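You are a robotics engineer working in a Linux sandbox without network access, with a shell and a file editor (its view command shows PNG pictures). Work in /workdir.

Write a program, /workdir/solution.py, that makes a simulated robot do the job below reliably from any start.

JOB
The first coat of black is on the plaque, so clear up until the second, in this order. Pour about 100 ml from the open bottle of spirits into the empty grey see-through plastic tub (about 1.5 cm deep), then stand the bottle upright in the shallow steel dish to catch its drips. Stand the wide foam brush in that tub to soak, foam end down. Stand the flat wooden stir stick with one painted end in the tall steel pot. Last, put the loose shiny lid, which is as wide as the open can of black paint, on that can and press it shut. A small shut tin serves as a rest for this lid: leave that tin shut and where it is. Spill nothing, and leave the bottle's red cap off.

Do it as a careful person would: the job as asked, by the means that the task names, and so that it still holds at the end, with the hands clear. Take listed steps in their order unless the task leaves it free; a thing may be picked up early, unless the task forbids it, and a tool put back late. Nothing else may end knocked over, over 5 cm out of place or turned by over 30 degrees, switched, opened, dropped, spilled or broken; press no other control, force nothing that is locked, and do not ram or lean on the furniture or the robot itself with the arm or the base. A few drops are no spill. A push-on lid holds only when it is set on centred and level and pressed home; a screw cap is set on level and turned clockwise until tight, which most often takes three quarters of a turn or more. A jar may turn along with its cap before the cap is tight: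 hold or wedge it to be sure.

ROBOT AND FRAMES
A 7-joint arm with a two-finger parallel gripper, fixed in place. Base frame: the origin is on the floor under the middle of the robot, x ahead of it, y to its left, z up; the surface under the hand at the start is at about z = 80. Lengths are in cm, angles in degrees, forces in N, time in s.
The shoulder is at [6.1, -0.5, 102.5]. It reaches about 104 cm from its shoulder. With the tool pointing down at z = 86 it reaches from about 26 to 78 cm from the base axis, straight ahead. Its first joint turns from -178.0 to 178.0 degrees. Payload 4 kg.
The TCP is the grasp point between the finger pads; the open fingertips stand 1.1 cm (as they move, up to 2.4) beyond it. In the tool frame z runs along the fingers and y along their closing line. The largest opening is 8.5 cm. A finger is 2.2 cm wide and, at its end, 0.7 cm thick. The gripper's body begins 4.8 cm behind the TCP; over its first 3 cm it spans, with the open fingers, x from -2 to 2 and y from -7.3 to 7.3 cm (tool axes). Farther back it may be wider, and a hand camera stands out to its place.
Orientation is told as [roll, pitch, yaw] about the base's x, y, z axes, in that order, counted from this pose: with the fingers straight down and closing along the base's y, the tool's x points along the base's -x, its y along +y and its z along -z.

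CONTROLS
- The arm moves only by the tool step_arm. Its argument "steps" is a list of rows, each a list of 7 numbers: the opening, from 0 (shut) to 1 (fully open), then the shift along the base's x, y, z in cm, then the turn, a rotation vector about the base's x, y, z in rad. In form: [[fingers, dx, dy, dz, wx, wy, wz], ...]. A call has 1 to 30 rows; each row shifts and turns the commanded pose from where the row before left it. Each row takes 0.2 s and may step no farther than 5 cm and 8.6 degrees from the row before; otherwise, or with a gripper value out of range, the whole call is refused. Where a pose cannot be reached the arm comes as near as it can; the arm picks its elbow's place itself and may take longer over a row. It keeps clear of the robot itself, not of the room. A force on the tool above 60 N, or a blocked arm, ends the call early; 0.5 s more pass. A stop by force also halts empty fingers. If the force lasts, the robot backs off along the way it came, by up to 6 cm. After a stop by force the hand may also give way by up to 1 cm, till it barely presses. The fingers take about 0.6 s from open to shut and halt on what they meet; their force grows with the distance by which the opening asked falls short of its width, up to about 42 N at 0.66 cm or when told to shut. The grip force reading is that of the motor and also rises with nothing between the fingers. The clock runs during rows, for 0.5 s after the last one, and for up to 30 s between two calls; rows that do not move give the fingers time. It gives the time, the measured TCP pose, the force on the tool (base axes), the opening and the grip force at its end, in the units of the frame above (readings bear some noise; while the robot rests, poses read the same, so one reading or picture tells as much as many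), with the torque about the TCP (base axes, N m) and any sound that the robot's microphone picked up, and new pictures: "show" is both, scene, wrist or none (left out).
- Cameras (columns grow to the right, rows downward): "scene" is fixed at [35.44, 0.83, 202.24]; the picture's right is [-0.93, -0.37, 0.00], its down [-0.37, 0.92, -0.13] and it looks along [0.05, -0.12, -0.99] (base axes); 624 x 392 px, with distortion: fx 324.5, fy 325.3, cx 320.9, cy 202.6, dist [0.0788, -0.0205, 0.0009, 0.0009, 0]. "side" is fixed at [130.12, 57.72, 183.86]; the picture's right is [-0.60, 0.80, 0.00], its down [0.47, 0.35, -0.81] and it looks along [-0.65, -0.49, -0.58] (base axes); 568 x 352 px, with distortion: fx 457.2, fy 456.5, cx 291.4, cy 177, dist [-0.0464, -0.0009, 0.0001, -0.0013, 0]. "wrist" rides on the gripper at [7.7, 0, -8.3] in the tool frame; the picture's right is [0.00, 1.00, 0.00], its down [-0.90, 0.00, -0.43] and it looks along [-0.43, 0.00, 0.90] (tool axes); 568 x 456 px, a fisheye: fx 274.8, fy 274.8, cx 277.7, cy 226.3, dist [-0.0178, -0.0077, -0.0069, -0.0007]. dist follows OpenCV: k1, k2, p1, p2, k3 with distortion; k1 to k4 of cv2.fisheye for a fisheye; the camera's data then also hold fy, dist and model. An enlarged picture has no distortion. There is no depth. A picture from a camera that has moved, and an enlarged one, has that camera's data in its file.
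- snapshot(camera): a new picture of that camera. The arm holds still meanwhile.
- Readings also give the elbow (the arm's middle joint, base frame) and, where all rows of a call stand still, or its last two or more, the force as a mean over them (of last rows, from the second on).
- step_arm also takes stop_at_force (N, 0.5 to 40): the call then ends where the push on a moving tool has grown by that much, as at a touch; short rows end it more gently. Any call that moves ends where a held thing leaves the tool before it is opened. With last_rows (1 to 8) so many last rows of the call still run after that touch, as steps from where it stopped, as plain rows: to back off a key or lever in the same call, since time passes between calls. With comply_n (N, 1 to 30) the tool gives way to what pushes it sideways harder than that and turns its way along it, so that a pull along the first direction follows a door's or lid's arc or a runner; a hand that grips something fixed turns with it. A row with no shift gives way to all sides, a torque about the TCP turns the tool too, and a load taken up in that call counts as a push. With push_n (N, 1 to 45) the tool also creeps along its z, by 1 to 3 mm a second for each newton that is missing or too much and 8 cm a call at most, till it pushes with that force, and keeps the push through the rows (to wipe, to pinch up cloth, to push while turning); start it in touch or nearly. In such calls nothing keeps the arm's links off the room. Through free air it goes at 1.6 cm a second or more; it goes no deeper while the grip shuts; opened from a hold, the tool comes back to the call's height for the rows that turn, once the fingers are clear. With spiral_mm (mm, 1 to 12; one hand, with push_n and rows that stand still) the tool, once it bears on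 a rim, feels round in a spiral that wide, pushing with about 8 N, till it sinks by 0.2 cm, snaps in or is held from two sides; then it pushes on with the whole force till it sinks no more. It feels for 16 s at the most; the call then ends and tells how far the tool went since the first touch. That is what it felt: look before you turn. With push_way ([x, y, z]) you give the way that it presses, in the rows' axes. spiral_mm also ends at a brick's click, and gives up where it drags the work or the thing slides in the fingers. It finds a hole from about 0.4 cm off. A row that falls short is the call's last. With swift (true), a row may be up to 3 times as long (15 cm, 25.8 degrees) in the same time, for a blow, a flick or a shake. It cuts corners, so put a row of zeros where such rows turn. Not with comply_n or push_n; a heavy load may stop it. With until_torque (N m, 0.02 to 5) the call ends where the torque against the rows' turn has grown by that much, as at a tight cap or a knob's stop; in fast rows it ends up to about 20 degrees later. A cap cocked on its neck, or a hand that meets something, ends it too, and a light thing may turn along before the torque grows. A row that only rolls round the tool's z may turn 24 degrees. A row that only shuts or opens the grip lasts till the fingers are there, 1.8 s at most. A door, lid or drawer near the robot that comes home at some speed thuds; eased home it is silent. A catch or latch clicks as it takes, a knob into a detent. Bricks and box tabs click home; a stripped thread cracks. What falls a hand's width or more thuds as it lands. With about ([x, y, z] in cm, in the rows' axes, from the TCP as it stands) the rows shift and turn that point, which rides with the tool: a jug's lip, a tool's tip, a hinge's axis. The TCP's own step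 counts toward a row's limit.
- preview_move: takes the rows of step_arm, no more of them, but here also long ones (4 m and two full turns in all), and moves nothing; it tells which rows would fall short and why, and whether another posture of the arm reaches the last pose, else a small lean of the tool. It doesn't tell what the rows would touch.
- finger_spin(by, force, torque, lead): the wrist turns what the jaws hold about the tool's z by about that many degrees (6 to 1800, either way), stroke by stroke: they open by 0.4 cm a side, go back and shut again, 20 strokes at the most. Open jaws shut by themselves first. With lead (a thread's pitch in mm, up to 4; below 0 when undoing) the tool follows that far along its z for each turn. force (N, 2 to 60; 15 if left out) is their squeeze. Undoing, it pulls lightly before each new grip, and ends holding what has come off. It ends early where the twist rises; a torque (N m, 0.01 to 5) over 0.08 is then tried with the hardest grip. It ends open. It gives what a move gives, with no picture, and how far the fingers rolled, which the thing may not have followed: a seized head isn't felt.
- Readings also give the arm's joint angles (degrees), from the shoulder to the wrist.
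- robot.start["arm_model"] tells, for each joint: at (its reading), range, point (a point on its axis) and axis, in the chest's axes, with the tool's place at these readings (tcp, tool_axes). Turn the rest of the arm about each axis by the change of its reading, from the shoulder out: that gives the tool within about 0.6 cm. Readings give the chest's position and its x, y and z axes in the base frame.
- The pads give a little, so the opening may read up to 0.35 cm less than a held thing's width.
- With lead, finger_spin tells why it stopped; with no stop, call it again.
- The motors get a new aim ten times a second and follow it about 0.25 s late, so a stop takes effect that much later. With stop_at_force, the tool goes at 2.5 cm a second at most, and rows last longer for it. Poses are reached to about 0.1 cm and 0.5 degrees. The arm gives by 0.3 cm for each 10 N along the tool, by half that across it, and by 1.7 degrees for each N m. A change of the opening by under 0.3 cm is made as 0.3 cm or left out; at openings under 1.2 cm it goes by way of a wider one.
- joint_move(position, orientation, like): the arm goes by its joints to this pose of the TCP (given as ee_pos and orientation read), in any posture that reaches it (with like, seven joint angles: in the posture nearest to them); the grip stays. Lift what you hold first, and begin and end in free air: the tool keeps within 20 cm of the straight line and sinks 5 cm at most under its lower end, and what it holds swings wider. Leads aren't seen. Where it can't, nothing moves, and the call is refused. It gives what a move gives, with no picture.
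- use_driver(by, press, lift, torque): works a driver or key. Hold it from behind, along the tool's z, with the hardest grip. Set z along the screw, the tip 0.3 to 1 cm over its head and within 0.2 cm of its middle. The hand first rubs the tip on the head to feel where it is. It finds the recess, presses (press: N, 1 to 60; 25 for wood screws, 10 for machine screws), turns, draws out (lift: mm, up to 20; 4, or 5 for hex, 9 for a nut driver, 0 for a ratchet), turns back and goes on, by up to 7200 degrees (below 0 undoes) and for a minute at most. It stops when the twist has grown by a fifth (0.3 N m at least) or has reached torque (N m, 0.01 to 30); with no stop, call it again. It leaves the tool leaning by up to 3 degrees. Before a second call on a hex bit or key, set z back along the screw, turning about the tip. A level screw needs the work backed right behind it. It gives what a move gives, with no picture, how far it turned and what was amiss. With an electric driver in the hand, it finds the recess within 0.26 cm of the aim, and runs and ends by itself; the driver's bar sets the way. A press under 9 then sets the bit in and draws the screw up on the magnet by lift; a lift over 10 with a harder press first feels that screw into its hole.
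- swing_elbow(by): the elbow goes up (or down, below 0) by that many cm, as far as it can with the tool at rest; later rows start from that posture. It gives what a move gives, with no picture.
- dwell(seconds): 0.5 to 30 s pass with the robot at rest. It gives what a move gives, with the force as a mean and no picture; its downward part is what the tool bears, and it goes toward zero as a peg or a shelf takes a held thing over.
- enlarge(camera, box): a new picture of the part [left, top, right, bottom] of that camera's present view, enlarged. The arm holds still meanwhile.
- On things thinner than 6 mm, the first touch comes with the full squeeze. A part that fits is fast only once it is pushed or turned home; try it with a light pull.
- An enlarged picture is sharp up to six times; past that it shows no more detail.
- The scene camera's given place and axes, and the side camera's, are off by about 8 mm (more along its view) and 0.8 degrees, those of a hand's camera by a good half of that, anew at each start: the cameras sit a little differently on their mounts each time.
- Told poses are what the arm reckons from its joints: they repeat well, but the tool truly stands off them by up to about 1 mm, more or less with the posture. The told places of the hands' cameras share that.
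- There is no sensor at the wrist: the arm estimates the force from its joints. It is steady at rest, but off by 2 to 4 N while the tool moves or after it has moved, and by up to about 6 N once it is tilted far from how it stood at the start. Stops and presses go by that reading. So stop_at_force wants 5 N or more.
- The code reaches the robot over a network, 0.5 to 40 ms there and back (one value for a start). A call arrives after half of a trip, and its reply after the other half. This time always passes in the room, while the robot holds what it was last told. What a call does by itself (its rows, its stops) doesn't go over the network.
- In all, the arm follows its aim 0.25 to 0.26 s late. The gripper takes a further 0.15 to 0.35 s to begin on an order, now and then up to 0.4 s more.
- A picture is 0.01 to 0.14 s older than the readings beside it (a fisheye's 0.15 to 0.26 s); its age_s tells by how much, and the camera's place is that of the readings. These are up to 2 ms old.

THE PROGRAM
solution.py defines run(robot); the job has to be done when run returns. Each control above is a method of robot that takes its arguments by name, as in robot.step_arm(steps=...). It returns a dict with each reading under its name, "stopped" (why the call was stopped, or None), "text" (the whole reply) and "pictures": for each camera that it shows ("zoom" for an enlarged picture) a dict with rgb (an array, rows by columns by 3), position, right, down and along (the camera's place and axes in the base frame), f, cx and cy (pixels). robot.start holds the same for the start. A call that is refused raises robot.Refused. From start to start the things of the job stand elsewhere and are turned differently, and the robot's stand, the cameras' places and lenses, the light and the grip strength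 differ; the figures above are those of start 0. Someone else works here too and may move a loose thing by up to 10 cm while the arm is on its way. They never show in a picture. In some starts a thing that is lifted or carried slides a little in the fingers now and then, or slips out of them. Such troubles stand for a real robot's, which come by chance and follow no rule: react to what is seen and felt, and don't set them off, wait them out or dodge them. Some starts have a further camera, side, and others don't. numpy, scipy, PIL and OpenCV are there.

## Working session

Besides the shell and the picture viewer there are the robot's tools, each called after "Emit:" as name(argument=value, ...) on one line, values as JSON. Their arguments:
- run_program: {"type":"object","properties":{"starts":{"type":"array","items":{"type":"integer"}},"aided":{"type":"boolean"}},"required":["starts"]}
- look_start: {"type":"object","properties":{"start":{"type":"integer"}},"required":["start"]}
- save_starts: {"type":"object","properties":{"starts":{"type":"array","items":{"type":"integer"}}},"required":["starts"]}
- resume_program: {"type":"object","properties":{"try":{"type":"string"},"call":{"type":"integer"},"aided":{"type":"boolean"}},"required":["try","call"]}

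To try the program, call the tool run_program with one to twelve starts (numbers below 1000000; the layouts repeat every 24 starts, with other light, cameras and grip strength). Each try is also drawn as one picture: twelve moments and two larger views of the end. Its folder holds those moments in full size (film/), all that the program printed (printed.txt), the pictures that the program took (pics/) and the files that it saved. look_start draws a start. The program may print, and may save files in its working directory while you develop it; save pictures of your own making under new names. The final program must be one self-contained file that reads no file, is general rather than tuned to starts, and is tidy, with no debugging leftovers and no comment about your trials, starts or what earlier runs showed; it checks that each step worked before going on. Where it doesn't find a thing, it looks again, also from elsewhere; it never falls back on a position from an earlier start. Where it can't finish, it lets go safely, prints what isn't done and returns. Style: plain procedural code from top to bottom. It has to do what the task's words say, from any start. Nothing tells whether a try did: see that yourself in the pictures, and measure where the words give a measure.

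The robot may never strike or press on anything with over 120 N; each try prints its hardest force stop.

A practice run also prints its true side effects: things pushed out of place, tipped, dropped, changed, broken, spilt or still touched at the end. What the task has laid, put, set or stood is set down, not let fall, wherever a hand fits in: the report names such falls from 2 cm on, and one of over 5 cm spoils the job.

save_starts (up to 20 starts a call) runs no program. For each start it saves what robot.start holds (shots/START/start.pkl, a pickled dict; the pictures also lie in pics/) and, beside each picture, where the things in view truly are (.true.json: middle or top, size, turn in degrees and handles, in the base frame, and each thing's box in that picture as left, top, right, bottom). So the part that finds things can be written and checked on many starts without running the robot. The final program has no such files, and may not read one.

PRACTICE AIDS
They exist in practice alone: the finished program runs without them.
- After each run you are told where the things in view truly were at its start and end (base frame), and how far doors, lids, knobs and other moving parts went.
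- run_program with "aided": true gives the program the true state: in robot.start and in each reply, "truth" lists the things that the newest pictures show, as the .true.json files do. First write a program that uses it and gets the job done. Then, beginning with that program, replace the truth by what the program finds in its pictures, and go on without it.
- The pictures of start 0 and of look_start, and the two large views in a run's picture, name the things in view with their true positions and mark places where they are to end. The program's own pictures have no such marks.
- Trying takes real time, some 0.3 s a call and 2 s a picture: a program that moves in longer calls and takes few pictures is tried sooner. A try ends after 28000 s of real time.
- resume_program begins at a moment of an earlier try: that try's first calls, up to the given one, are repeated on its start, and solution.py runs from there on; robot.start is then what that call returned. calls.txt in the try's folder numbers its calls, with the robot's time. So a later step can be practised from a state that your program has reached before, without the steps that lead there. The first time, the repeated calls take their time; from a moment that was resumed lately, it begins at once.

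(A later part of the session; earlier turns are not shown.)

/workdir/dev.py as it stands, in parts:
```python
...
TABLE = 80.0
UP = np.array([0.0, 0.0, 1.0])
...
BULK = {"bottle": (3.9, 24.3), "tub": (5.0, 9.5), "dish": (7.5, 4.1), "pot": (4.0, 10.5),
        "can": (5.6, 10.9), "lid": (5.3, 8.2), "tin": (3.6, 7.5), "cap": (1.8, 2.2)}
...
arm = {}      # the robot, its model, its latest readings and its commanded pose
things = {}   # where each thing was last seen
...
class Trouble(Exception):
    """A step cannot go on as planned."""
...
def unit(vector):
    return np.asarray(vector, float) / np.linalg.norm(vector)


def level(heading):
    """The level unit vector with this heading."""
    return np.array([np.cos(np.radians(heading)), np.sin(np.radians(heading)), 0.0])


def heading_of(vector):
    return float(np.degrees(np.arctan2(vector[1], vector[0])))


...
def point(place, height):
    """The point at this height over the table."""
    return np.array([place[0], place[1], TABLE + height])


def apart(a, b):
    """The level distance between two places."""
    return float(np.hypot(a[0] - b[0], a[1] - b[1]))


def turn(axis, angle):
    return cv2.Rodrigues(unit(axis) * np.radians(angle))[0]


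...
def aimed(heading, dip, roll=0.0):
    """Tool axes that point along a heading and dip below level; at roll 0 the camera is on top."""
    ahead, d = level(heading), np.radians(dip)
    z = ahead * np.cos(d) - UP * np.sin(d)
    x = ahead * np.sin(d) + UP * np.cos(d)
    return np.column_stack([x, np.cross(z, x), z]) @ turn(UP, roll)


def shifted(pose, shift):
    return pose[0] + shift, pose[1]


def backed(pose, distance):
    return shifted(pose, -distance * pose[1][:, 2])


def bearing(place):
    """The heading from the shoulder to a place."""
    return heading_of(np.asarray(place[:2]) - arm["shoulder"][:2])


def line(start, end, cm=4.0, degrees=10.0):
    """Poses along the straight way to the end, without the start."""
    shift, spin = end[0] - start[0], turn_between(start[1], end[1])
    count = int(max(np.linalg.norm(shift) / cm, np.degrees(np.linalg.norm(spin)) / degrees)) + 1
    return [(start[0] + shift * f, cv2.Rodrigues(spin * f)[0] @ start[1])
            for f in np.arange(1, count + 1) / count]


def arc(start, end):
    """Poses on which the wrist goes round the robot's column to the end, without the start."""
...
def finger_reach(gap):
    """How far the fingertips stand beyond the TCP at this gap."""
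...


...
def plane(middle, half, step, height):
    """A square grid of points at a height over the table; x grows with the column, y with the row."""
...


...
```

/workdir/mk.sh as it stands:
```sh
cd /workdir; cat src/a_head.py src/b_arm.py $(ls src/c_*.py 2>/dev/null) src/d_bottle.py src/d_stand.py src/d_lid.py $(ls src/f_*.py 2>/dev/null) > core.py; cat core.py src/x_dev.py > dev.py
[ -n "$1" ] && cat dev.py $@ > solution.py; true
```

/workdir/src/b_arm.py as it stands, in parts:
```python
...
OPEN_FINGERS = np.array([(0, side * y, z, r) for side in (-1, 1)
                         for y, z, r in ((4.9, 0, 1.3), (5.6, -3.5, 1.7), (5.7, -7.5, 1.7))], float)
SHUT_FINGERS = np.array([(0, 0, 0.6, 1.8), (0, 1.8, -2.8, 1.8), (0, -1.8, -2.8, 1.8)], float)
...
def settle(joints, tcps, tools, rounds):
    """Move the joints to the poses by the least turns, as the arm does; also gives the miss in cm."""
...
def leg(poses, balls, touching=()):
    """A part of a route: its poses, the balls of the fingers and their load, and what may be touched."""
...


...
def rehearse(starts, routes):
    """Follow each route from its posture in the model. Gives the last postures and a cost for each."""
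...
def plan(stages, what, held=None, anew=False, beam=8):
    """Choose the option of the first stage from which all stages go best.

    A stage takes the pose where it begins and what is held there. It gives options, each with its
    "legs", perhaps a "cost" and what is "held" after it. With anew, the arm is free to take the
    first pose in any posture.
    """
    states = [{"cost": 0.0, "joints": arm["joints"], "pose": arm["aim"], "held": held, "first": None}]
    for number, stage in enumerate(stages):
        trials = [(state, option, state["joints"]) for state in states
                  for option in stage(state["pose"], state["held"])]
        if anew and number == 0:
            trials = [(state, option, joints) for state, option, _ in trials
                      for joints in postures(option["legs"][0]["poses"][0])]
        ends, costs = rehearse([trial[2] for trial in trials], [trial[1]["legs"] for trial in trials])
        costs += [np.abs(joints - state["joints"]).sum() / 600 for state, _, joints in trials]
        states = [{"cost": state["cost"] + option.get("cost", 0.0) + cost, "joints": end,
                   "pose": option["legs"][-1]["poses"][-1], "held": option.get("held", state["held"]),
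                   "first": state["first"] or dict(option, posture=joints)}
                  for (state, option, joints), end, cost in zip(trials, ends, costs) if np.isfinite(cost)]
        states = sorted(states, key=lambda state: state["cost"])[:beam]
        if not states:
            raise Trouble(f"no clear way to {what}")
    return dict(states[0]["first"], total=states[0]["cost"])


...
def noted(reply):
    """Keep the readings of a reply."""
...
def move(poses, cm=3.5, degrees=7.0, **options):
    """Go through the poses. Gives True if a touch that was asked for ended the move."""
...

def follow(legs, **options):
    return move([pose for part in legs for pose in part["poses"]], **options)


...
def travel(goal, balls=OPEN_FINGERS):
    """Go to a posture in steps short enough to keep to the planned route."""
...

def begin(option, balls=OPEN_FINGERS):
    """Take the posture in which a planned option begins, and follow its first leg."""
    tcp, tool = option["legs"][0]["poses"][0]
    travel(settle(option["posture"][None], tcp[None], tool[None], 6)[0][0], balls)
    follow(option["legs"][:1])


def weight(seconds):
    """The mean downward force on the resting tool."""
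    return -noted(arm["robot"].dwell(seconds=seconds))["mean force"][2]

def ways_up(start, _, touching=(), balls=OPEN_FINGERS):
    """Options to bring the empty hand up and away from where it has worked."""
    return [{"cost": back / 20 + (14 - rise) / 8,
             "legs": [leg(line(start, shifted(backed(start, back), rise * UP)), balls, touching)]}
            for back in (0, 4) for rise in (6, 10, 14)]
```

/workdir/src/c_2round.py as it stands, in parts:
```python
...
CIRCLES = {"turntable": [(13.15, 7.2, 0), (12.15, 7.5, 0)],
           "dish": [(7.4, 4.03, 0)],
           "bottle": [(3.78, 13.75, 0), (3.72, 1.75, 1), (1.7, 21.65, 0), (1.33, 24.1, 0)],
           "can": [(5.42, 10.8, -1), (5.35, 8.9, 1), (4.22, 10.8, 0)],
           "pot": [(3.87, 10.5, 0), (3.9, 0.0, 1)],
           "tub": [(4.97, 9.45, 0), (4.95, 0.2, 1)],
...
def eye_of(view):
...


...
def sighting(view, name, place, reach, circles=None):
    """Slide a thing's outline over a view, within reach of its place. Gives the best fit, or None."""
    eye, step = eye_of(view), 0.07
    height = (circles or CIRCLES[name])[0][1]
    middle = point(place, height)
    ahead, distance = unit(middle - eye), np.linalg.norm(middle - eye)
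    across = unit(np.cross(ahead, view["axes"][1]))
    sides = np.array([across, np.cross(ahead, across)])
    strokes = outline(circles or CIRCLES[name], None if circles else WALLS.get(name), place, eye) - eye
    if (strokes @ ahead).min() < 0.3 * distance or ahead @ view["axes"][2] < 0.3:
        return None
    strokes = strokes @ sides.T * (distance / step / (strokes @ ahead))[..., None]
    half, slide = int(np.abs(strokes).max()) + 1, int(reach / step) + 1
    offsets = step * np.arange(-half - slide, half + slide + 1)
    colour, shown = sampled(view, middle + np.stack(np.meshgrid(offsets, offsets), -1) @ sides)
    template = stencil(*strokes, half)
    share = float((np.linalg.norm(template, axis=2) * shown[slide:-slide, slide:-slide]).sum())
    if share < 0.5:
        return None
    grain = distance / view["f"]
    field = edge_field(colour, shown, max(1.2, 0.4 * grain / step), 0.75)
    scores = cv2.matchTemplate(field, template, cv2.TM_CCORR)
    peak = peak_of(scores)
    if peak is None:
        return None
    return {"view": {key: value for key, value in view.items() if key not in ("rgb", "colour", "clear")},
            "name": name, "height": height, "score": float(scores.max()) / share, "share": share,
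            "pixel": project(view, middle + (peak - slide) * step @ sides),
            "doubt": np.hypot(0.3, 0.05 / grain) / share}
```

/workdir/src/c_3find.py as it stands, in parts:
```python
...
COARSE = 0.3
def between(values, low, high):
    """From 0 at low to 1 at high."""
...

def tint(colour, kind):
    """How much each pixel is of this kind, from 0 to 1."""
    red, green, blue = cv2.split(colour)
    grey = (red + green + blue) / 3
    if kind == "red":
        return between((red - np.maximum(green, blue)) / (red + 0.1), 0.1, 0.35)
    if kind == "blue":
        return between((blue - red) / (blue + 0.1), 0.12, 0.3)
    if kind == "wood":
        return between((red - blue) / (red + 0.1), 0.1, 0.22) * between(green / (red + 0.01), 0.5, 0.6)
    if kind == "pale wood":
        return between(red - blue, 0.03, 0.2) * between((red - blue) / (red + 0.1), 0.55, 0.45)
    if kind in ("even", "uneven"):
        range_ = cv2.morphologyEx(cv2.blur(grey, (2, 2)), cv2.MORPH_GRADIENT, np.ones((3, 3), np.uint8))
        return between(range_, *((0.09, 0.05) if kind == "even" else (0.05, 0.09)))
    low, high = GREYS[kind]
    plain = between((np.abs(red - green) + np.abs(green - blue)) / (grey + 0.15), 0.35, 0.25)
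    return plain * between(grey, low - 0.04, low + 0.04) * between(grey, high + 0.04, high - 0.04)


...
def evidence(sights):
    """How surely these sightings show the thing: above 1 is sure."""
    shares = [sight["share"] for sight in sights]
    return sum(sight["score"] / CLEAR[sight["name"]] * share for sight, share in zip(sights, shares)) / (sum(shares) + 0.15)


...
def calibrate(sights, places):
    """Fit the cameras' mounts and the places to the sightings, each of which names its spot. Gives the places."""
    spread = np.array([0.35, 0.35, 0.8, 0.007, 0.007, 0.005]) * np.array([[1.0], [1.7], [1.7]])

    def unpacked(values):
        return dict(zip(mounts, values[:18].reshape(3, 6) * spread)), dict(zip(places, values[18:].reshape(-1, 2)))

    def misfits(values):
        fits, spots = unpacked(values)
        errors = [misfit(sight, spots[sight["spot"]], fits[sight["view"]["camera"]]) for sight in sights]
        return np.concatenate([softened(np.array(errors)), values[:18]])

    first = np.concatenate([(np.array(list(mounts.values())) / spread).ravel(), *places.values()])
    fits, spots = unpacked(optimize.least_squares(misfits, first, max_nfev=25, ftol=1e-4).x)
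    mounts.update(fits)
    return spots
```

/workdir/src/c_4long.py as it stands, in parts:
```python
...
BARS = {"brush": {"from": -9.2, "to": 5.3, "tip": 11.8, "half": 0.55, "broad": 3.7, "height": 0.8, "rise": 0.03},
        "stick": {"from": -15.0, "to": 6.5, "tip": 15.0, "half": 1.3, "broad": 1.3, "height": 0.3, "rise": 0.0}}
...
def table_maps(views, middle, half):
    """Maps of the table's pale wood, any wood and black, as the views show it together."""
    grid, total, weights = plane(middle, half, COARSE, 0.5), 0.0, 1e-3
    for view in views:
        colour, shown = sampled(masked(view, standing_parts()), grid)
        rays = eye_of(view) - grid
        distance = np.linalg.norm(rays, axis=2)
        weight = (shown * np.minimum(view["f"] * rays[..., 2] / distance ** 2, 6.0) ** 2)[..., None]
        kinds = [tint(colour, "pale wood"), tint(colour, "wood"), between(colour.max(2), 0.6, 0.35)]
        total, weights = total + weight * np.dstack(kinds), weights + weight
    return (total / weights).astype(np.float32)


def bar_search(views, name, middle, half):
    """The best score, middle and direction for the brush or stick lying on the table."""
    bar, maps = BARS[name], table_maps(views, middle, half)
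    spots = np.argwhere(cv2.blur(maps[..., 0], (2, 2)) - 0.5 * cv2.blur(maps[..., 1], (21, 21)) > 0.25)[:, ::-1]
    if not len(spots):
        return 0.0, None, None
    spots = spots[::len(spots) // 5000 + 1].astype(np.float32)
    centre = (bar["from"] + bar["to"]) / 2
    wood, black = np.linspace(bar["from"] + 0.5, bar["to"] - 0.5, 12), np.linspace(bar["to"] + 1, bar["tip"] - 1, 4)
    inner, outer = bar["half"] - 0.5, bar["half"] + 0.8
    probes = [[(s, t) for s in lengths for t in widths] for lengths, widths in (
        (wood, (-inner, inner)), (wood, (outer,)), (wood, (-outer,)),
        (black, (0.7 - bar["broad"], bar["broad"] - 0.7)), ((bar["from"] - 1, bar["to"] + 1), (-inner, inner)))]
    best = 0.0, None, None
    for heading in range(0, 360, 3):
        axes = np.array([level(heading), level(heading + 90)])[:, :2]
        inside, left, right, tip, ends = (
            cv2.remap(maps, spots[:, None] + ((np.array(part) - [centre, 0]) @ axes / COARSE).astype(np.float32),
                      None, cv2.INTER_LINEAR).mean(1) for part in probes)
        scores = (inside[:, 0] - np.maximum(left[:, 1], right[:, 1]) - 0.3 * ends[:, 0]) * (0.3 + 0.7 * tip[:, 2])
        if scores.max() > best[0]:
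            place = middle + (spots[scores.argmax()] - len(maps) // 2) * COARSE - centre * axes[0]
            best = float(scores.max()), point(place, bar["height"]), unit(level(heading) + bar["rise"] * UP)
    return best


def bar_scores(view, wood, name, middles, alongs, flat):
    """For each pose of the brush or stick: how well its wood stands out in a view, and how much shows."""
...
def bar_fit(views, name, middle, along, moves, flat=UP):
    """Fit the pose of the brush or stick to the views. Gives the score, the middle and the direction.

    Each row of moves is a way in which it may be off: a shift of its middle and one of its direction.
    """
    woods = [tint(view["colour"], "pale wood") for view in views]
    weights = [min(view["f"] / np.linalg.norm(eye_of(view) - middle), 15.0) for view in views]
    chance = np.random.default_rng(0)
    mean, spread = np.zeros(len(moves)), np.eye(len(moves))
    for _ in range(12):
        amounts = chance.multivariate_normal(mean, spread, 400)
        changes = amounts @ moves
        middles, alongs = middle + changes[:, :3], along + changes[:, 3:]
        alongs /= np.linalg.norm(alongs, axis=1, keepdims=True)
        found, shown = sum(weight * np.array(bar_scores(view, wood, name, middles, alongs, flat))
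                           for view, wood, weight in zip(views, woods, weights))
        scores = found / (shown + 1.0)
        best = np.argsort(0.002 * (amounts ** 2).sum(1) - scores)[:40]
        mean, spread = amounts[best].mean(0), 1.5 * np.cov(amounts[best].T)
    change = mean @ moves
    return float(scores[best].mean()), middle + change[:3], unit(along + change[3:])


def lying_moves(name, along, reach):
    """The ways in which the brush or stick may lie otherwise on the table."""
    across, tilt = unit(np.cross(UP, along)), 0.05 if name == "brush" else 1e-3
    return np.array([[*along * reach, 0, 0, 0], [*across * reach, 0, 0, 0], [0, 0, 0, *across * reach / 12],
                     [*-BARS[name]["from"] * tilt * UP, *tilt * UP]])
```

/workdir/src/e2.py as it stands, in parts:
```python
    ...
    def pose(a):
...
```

```bash
cd /workdir && python - <<'EOF'
s=open('src/c_2round.py').read()
s=s.replace('''    if (strokes @ ahead).min() < 0.3 * distance or ahead @ view["axes"][2] < 0.3:''','''    if (strokes @ ahead).min() < 0.3 * distance or ahead @ view["axes"][2] < 0.3 or ahead[2] > -0.33:''')
s=s.replace('''"score": float(scores.max()) / share, "share": share,''','''"score": float(scores.max()) / share, "share": share, "grain": grain,''')
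open('src/c_2round.py','w').write(s)
s=open('src/c_3find.py').read()
s=s.replace('''"""Fit the cameras' mounts and the places to the sightings, each of which names its spot. Gives the places."""''','''"""Fit the cameras' mounts and the things' places to the sightings. Gives the places."""''').replace('sight["spot"]','sight["name"]')
open('src/c_3find.py','w').write(s)
s=open('src/c_4long.py').read()
s=s.replace('''    woods = [tint(view["colour"], "pale wood") for view in views]
    weights = [min(view["f"] / np.linalg.norm(eye_of(view) - middle), 15.0) for view in views]
''','''    views = [view for view in views
             if bar_scores(view, view["clear"], name, middle[None], along[None], flat)[1][0] > 0.25]
    if not views:
        return 0.0, middle, along
    woods = [tint(view["colour"], "pale wood") for view in views]
    weights = [min(view["f"] / np.linalg.norm(eye_of(view) - middle), 15.0) for view in views]
''').replace("scores = found / (shown + 1.0)","scores = found / np.maximum(shown, 0.5 * sum(weights))")
s=s.replace('''def lying_moves(name, along, reach):
    """The ways in which the brush or stick may lie otherwise on the table."""
    across, tilt = unit(np.cross(UP, along)), 0.05 if name == "brush" else 1e-3
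    return np.array([[*along * reach, 0, 0, 0], [*across * reach, 0, 0, 0], [0, 0, 0, *across * reach / 12],
                     [*-BARS[name]["from"] * tilt * UP, *tilt * UP]])
''','''def free_moves(along, across, slide, aside, swing, heave, tilt):
    """Moves for bar_fit: shifts along, across and square to both, and turns to the last two sides."""
    square, none = np.cross(along, across), np.zeros(3)
    return np.array([np.concatenate(pair) for pair in (
        (slide * along, none), (aside * across, none), (none, swing * across),
        (heave * square, none), (none, tilt * square))])


def boards_in(maps, middle):
    """Low cylinders that cover the boards and plaques in the table's maps."""
    wide = cv2.morphologyEx((maps[..., 3] > 0.5).astype(np.uint8), cv2.MORPH_CLOSE, np.ones((5, 5), np.uint8))
    depth = ndimage.distance_transform_edt(ndimage.binary_fill_holes(wide)) * COARSE
    grid, cylinders = plane(middle, len(maps) // 2 * COARSE, COARSE, 0)[..., :2], []
    depth[np.linalg.norm(grid - arm["shoulder"][:2], axis=2) > 85] = 0
    while depth.max() > 2.0 and len(cylinders) < 10:
        centre, radius = grid.reshape(-1, 2)[depth.argmax()], depth.max()
        cylinders.append((*centre, radius + 0.5, TABLE + 4.0))
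        depth[np.linalg.norm(grid - centre, axis=2) < radius + 0.5] = 0
    return cylinders
''')
s=s.replace('''"""Maps of the table's pale wood, any wood and black, as the views show it together."""''','''"""Maps of the table's pale wood, warm colours, black and any wood, as the views show it together."""''')
s=s.replace('''kinds = [tint(colour, "pale wood"), tint(colour, "wood"), between(colour.max(2), 0.6, 0.35)]''','''kinds = [tint(colour, "pale wood"), tint(colour, "warm"), between(colour.max(2), 0.6, 0.35), tint(colour, "wood")]''')
s=s.replace('''def bar_search(views, name, middle, half):
    """The best score, middle and direction for the brush or stick lying on the table."""
    bar, maps = BARS[name], table_maps(views, middle, half)''','''def bar_search(maps, name, middle):
    """The best score, middle and direction for the brush or stick lying on the table."""
    bar = BARS[name]''')
open('src/c_4long.py','w').write(s)
s=open('src/c_3find.py').read()
s=s.replace('''    if kind == "wood":
        return between((red - blue) / (red + 0.1), 0.1, 0.22) * between(green / (red + 0.01), 0.5, 0.6)
''','''    if kind == "warm":
        return between((red - blue) / (red + 0.1), 0.1, 0.22) * between(green / (red + 0.01), 0.5, 0.6)
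    if kind == "wood":
        return tint(colour, "warm") * between((green - blue) / (red + 0.01), 0.56, 0.48)
''')
open('src/c_3find.py','w').write(s)

s=open('src/b_arm.py').read()
s=s.replace('''        trials = [(state, option, state["joints"]) for state in states
                  for option in stage(state["pose"], state["held"])]''','''        trials = [(state, dict(option, index=index, start=state["pose"]), state["joints"]) for state in states
                  for index, option in enumerate(stage(state["pose"], state["held"]))]''')
s=s.replace('''        ends, costs = rehearse(''','''        if not trials:
            raise Trouble(f"no way to {what}")
        ends, costs = rehearse(''')
s=s.replace('''def follow(legs, **options):''','''def reach(pose, cm=1.5):
    """Go to a pose in free air, then take out what the arm stands off it."""
    move([pose], cm)
    arm["aim"] = arm["pose"]
    move([pose])


def ease_off(shift):
    """Leave a touch by a short shift, and count from where the arm then stands."""
    rows = [[arm["opening"], *(shift / 2).tolist(), 0.0, 0.0, 0.0]] * 2
    noted(arm["robot"].step_arm(steps=rows))
    arm["aim"] = arm["pose"]


def lower(pose, beyond, force=5.0):
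    """Go down to a pose and a little beyond, till something is touched. Gives how far above it that was."""
    for _ in range(3):
        before = arm["aim"][0][2]
        touched = move([shifted(pose, -beyond * UP)], cm=0.5 if before > pose[0][2] + 2 else 0.2, stop_at_force=force)
        if not touched or arm["aim"][0][2] < pose[0][2] + 0.6 or arm["aim"][0][2] > before - 0.4:
            break
    return arm["pose"][0][2] - pose[0][2]


def follow(legs, **options):''')
s=s.replace('''def begin(option, balls=OPEN_FINGERS):
    """Take the posture in which a planned option begins, and follow its first leg."""
    tcp, tool = option["legs"][0]["poses"][0]
    travel(settle(option["posture"][None], tcp[None], tool[None], 6)[0][0], balls)
    follow(option["legs"][:1])
''','''def begin(option, balls=OPEN_FINGERS):
    """Take the first pose of a planned option, in the planned posture."""
    tcp, tool = option["legs"][0]["poses"][0]
    travel(settle(option["posture"][None], tcp[None], tool[None], 6)[0][0], balls)


def renewed(option, stage, held=None):
    """The same option of a stage, for where the things are now known to be."""
    return {**option, **stage(option["start"], held)[option["index"]]}
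''')
s=s.replace('''    return [{"cost": back / 20 + (14 - rise) / 8,
             "legs": [leg(line(start, shifted(backed(start, back), rise * UP)), balls, touching)]}
            for back in (0, 4) for rise in (6, 10, 14)]''','''    return [{"cost": back / 20 + (14 - rise) / 8,
             "legs": [leg(line(start, shifted(backed(start, back), rise * UP)), balls, touching)]}
            for back in (0, 4) for rise in (6, 10, 14)]


def carried(start, end, rise):
    """Poses that carry a thing round to the end, this much above the higher of the two."""
    height = max(start[0][2], end[0][2]) + rise - TABLE
    raised, over = (point(start[0], height), start[1]), (point(end[0], height), end[1])
    return line(start, raised) + arc(raised, over) + line(over, end)''')
open('src/b_arm.py','w').write(s)
EOF
cat > src/d_bottle.py <<'EOF'


# ---------------------------------------------------------------- ways to handle the bottle

BOTTLE_GRIP = 9.5       # how high on the bottle the fingers hold it
BOTTLE_DIP = 12.0
CARRY = 12.5            # how high the bottle's foot is carried
# By tilt: the height of the bottle's mouth over the table, and how far it stays short of the tub's middle.
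POUR_TILTS = [0, 30, 50, 65, 78, 90, 110]
POUR_HEIGHTS = [36.8, 32.0, 25.5, 20.0, 15.5, 13.6, 12.6]
POUR_SHORT = [12.0, 6.0, 3.0, 1.8, 1.5, 1.5, 1.5]
BOTTLE_BALLS = np.vstack([OPEN_FINGERS, [
    (*(aimed(0, BOTTLE_DIP).T @ UP * (height - BOTTLE_GRIP)), radius)
    for height, radius in ((3.0, 4.3), (6.5, 4.2), (10.5, 4.2), (14.5, 4.0), (19, 2.8), (23, 1.9))]])


def bottle_grips(*_):
    options = []
    for offset in range(-105, 106, 15):
        hold = point(things["bottle"], BOTTLE_GRIP), aimed(bearing(things["bottle"]) + offset, BOTTLE_DIP)
        ready = shifted(backed(hold, 11), 2 * UP)
        above = shifted(ready, 10 * UP)
        lifted = shifted(hold, CARRY * UP)
        options.append({"hold": hold, "ready": ready, "lifted": lifted, "legs": [
            leg([above] + line(above, ready), OPEN_FINGERS),
            leg(line(ready, hold) + line(hold, lifted), OPEN_FINGERS, ["bottle"])]})
    return options


def pour_pose(heading, side, tilt):
    """The pose that tilts the bottle to one side of the heading, with its mouth over the tub."""
    tilted = turn(level(heading), -side * tilt)
    mouth = (point(things["tub"], np.interp(tilt, POUR_TILTS, POUR_HEIGHTS))
             - level(heading + 90 * side) * np.interp(tilt, POUR_TILTS, POUR_SHORT))
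    return mouth - tilted @ UP * (BULK["bottle"][1] - BOTTLE_GRIP), tilted @ aimed(heading, BOTTLE_DIP)


def pours(start, _):
    options = []
    for heading in bearing(things["tub"]) + np.arange(-105, 106, 15):
        for side in (-1, 1):
            tilting = [pour_pose(heading, side, tilt) for tilt in range(0, 101, 10)]
            options += [{"heading": heading, "side": side, "cost": rise / 10,
                         "legs": [leg(carried(start, tilting[0], rise), BOTTLE_BALLS, ["bottle"]),
                                  leg(tilting[1:] + tilting[-2::-1], BOTTLE_BALLS, ["bottle", "tub"])]}
                        for rise in (0, 7)]
    return options


def bottle_stands(start, _):
    options = []
    for offset in range(-150, 151, 15):
        stood = point(things["dish"], 0.4 + BOTTLE_GRIP), aimed(bearing(things["dish"]) + offset, BOTTLE_DIP)
        above, clear = (point(stood[0], CARRY + BOTTLE_GRIP), stood[1]), backed(stood, 8)
        options += [{"stood": stood, "above": above, "cost": rise / 10, "legs": [
            leg(carried(start, above, rise), BOTTLE_BALLS, ["bottle"]),
            leg(line(above, stood) + line(stood, clear), OPEN_FINGERS, ["bottle", "dish"])]} for rise in (0, 7)]
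    return options
EOF
cat > src/d_stand.py <<'EOF'


# ---------------------------------------------------------------- ways to handle the brush and the stick

# "holds" (along it, from its middle) and "dips" are the ways to grip it. The fingers are opened to "around"
# and asked to shut to "squeeze". It is stood with its tip "aside" of the vessel's middle, leaning by "lean",
# and then settles at a slant of about "slant".
LONG = {"brush": {"around": 4.0, "squeeze": 0.0, "holds": (-4, -6.5, -2.5), "dips": (55, 70, 90),
                  "into": "tub", "aside": 0.0, "lean": 9.0, "slant": 37.0},
        "stick": {"around": 4.2, "squeeze": 2.2, "holds": (-4, -2, -6, -8, 0, -10, -12, 1.5), "dips": (90, 75),
                  "into": "pot", "aside": 0.8, "lean": 12.0, "slant": 33.0}}
FLOOR = 0.3   # the height of the floor of the tub and of the pot


def finger_balls(gap):
    return SHUT_FINGERS[[0, 0, 1, 2]] + np.outer([1, -1, 0.7, -0.7], [0, gap / 2, 0, 0])


def lowest_corner(axes, gap):
    """From the TCP to the lowest edge of the fingertips."""
    return finger_reach(gap) * axes[:, 2] - 1.1 * axes[:, 0] * np.sign(np.round(axes[2, 0], 2))


def long_grips(name, *_):
    shape, middle, along = LONG[name], things[name]["middle"], things[name]["along"]
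    fingers, options = finger_balls(shape["around"]), []
    for rank, where in enumerate(shape["holds"]):
        for steepness, dip in enumerate(shape["dips"]):
            for roll in (0, 180):
                axes, spot = aimed(heading_of(along), dip, roll), middle + along * where
                depth = max(spot[2] - TABLE - 1.3, 0.0)
                hold = point(spot, depth + 0.1) - lowest_corner(axes, 2 * BARS[name]["half"]), axes
                ready, lifted = shifted(hold, 10 * UP), shifted(hold, 14 * UP)
                options.append({"hold": hold, "ready": ready, "lifted": lifted, "on table": depth == 0,
                                "cost": 0.3 * rank + 0.8 * steepness + roll / 400,
                                "held": {"middle": axes.T @ (middle - hold[0]), "along": axes.T @ along},
                                "legs": [leg([lifted, ready], fingers, [name]),
                                         leg(line(ready, hold) + line(hold, lifted), fingers, [name, "boards"])]})
    return options


def long_balls(name, held):
    bar = BARS[name]
    return np.vstack([SHUT_FINGERS, [
        (*(held["middle"] + held["along"] * s), bar["broad"] + 0.5 if s > bar["to"] else 1.6)
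        for s in np.linspace(bar["from"] + 1, bar["tip"] - 1.5, 9)]])


def leaning(name, heading, slant):
    """The middle and the direction of the brush or stick where it leans on its vessel's rim."""
    radius, height, _ = CIRCLES[LONG[name]["into"]][0]
    rim = point(things[LONG[name]["into"]], height) + level(heading) * (radius - 0.5)
    along = turn(level(heading + 90), slant) @ -UP
    return rim + along * ((height - FLOOR) / -along[2] - BARS[name]["tip"]), along


def bar_cylinders(name, middle, along):
    """Cylinders that cover the brush or stick."""
    spots = middle + np.outer(np.linspace(BARS[name]["from"] + 1, BARS[name]["to"], 4), along)
    return [(x, y, 2.8, z + (1.5 if z > TABLE + 3 else 0.5)) for x, y, z in spots]


def long_stands(name, _, held):
    """Options to stand the held thing in its vessel, leaning away from the hand or towards it."""
    shape, vessel = LONG[name], things[LONG[name]["into"]]
    own = [held["along"], unit(np.cross(held["along"], np.cross([0, 1, 0], held["along"])))]
    later = [things["lid"], things["can"], (things["lid"] + things["can"]) / 2,
             things["lid"] - 15 * level(bearing(things["lid"]))[:2], things["can"] - 15 * level(bearing(things["can"]))[:2]]
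    if name == "brush":
        later += [things["stick"]["middle"] + things["stick"]["along"] * s for s in (-9, -4)]
    options = []
    for heading in range(0, 360, 15):
        across = level(heading + 90)
        down = turn(across, shape["lean"]) @ -UP
        butt = bar_cylinders(name, *leaning(name, heading, shape["slant"]))[0]
        crowding = sum(np.exp(-apart(butt, place) / 8) for place in later)
        for side in (-1, 1):
            axes = Rotation.align_vectors([down, side * across], own)[0].as_matrix()
            tip = axes @ (held["middle"] + BARS[name]["tip"] * held["along"])
            stood = point(vessel, FLOOR) + level(heading) * shape["aside"] - tip, axes
            above = shifted(stood, (BULK[shape["into"]][1] + 3.5) * UP)
            towards_hand = axes[:, 2] @ level(heading) < 0
            options.append({"stood": stood, "above": above, "heading": heading,
                            "cost": 4 * crowding + 0.8 * towards_hand, "legs": [
                                leg([shifted(above, 3 * UP), above], long_balls(name, held), [name]),
                                leg(line(above, stood) + line(stood, backed(stood, 7)),
                                    finger_balls(shape["around"] + 1), [name])]})
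    return options
EOF
cat > src/d_lid.py <<'EOF'


# ---------------------------------------------------------------- ways to handle the lid

LID_RADIUS = 5.15
LID_REST = 7.85         # the height of the lid's middle on the tin
LID_HALF = 0.35         # half its thickness
CAN_TOP = 10.9
LID_BITE = 1.15         # how far the fingertips reach over the lid's edge
LID_SHORT = 1.9         # how far short of the can's middle the lid is set down, for the lower finger
LID_GAP = 2.6           # how wide the fingers open round its edge


def lid_balls(held):
    return np.vstack([SHUT_FINGERS, [(*(held + 3.2 * np.array([np.cos(a), 0, np.sin(a)])), 2.3)
                                     for a in np.radians(range(0, 360, 60))]])


def lid_grips(*_):
    options, beyond = [], LID_RADIUS - LID_BITE + finger_reach(2 * LID_HALF)
    for offset in range(-165, 166, 10):
        for roll in (-90, 90):
            axes = aimed(bearing(things["lid"]) + offset, 0, roll)
            hold = backed((point(things["lid"], LID_REST), axes), beyond)
            ready = backed(hold, 4)
            above, lifted = shifted(ready, 10 * UP), shifted(hold, 6 * UP)
            options.append({"hold": hold, "ready": ready, "lifted": lifted, "held": np.array([0, 0, beyond]), "legs": [
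                leg([above] + line(above, ready), SHUT_FINGERS),
                leg(line(ready, hold) + line(hold, lifted), SHUT_FINGERS, ["lid", "tin"])]})
    return options


def lid_sets(start, held):
    """Options to lay the lid on the can's rim, short of its middle, and to slide it home from there."""
    options = []
    for offset in range(-90, 91, 15):
        heading = bearing(things["can"]) + offset
        axes = turn(UP, heading - heading_of(start[1][:, 2])) @ aimed(
            heading_of(start[1][:, 2]), 0, 90 * np.sign(start[1][2, 1] * aimed(0, 0, 90)[2, 1]))
        laid = point(things["can"], CAN_TOP + LID_HALF) - level(heading) * LID_SHORT - axes @ held, axes
        above = shifted(laid, 3 * UP)
        home = backed((point(things["can"], CAN_TOP + 0.9), axes), LID_RADIUS + finger_reach(0))
        options += [{"laid": laid, "above": above, "home": home, "cost": rise / 20, "legs": [
            leg(carried(start, above, rise), lid_balls(held), ["lid", "tin"]),
            leg(line(above, laid) + [backed(laid, 3)] + line(backed(laid, 3), home) + [backed(home, 3)],
                SHUT_FINGERS, ["lid", "can"])]} for rise in (4, 13, 22)]
    return options


def lid_presses(*_):
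    """Options to set the shut fingertips on the middle of the lid."""
    options = []
    for dip in (90, 70, 55, 40):
        for offset in range(-90, 91, 30):
            axes = aimed(bearing(things["can"]) + offset, dip)
            touch = point(things["can"], CAN_TOP + 0.3) - lowest_corner(axes, 0), axes
            above = shifted(touch, 12 * UP)
            options.append({"touch": touch, "above": above, "cost": abs(dip - 70) / 20, "legs": [
                leg([above], SHUT_FINGERS), leg(line(above, touch), SHUT_FINGERS, ["can", "lid"])]})
    return options
EOF
sh mk.sh; grep -n "" runs/012_start24/out.txt | cut -c1-330 | grep -v "^[0-9]*:[a-zA-Z ]*:" | head -50
```

```text
1:{'name': 'black enamel can', 'centre': [80.4, -13.8, 85.4], 'size': [11.1, 11.1, 10.9], 'yaw': -111.0, 'tilt': 0, 'foot_top_z': [80.0, 90.9]}
2:touch 303.7 [72.21, -12.29, 91.25] F [0.2, 0.3, -1.4] T [-0.05, -0.56, 0.24] gap 0.68 20.6 stopped in row 9: the force on the tool changed by as much as was asked; the commanded pose now lies on the row's line, as far along as the tool got {'stopped in row 9': "the force on the tool changed by as much as was asked; the command
3:{'name': 'black enamel can lid', 'centre': [78.5, -13.4, 91.3], 'size': [10.5, 10.5, 0.7], 'yaw': -118.0, 'tilt': 0, 'foot_top_z': [90.9, 91.6]}
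4:{'name': 'black enamel can lid', 'centre': [78.5, -13.4, 91.2], 'size': [10.5, 10.5, 0.7], 'yaw': -118.0, 'tilt': 0, 'foot_top_z': [90.9, 91.6]}
5:open 306.2 [72.2, -12.28, 91.3] F [0.43, 0.48, -2.26] T [-0.04, -0.52, 0.16] gap 2.6 0.0  
6:{'name': 'black enamel can lid', 'centre': [78.5, -13.4, 91.2], 'size': [10.5, 10.5, 0.7], 'yaw': -118.0, 'tilt': 0, 'foot_top_z': [90.9, 91.6]}
7:{'name': 'black enamel can lid', 'centre': [79.7, -13.7, 91.2], 'size': [10.5, 10.5, 0.7], 'yaw': -119.0, 'tilt': 5, 'foot_top_z': [90.2, 92.1]}
8:push1 313.1 [72.28, -12.25, 91.78] F [-0.5, 2.0, -2.7] T [-0.29, -0.49, -0.17] gap 0.0 16.0  
9:{'name': 'black enamel can lid', 'centre': [80.4, -13.8, 90.9], 'size': [10.5, 10.5, 0.7], 'yaw': -119.0, 'tilt': 0, 'foot_top_z': [90.5, 91.2]}
10:push2 315.3 [72.95, -12.46, 91.77] F [-0.5, 1.6, -1.7] T [-0.12, -0.29, -0.09] gap 0.0 16.4  
11:touch 332.4 [79.96, -13.72, 93.82] F [1.1, 0.1, 0.4] T [0.0, 0.1, 0.08] gap 0.0 11.2 stopped in row 14: the force on the tool changed by as much as was asked; the commanded pose now lies on the row's line, as far along as the tool got {'stopped in row 14': "the force on the tool changed by as much as was asked; the commanded 
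12:{'name': 'black enamel can lid', 'centre': [80.4, -13.8, 90.9], 'size': [10.5, 10.5, 0.7], 'yaw': -119.0, 'tilt': 0, 'foot_top_z': [90.5, 91.2]}
13:10 334.6 [80.04, -13.71, 93.76] F [-1.53, 0.81, 8.0] T [0.11, 0.09, 0.07] gap 0.0 11.1  
14:time_s: 334.6
15:ee_pos: [80.04, -13.71, 93.76]
17:contact_force: [-2.0, 1.0, 10.2]
19:ft_torque: [0.11, 0.09, 0.07]
20:finger_gap: 0.0
21:gripper_force: 11.1
24:joints allow a turn about the tool's z of: [220.0, -220.0]
27:{'name': 'black enamel can lid', 'centre': [80.5, -13.8, 90.9], 'size': [10.5, 10.5, 0.7], 'yaw': -119.0, 'tilt': 0, 'foot_top_z': [90.5, 91.2]}
28:18 336.8 [79.98, -13.69, 93.63] F [-5.29, 1.28, 15.86] T [0.14, 0.18, 0.09] gap 0.0 10.9  {'heard': 'snap'}
29:time_s: 336.8
30:ee_pos: [79.98, -13.69, 93.63]
32:contact_force: [-6.0, 1.3, 18.0]
34:ft_torque: [0.14, 0.18, 0.09]
35:finger_gap: 0.0
36:gripper_force: 10.9
39:joints allow a turn about the tool's z of: [220.0, -220.0]
43:{'name': 'black enamel can lid', 'centre': [80.4, -13.8, 90.8], 'size': [10.5, 10.5, 0.7], 'yaw': -119.0, 'tilt': 0, 'foot_top_z': [90.4, 91.1]}
44:26 338.9 [80.04, -13.69, 93.63] F [-8.94, 1.85, 24.11] T [0.15, 0.22, 0.1] gap 0.0 10.8  
45:time_s: 338.9
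46:ee_pos: [80.04, -13.69, 93.63]
48:contact_force: [-9.3, 1.9, 25.7]
50:ft_torque: [0.15, 0.22, 0.1]
51:finger_gap: 0.0
52:gripper_force: 10.8
55:joints allow a turn about the tool's z of: [220.0, -220.0]
58:{'name': 'black enamel can lid', 'centre': [80.5, -13.8, 90.8], 'size': [10.5, 10.5, 0.7], 'yaw': -119.0, 'tilt': 0, 'foot_top_z': [90.4, 91.1]}
59:35 341.1 [80.19, -13.72, 93.6] F [-12.09, 2.49, 32.73] T [0.18, 0.18, 0.1] gap 0.0 11.7  
60:time_s: 341.1
61:ee_pos: [80.19, -13.72, 93.6]
63:contact_force: [-12.7, 2.5, 34.8]
65:ft_torque: [0.18, 0.18, 0.1]
66:finger_gap: 0.0
67:gripper_force: 11.7
70:joints allow a turn about the tool's z of: [220.0, -220.0]
73:{'name': 'black enamel can lid', 'centre': [80.7, -13.9, 90.8], 'size': [10.5, 10.5, 0.7], 'yaw': -119.0, 'tilt': 0, 'foot_top_z': [90.4, 91.1]}
```

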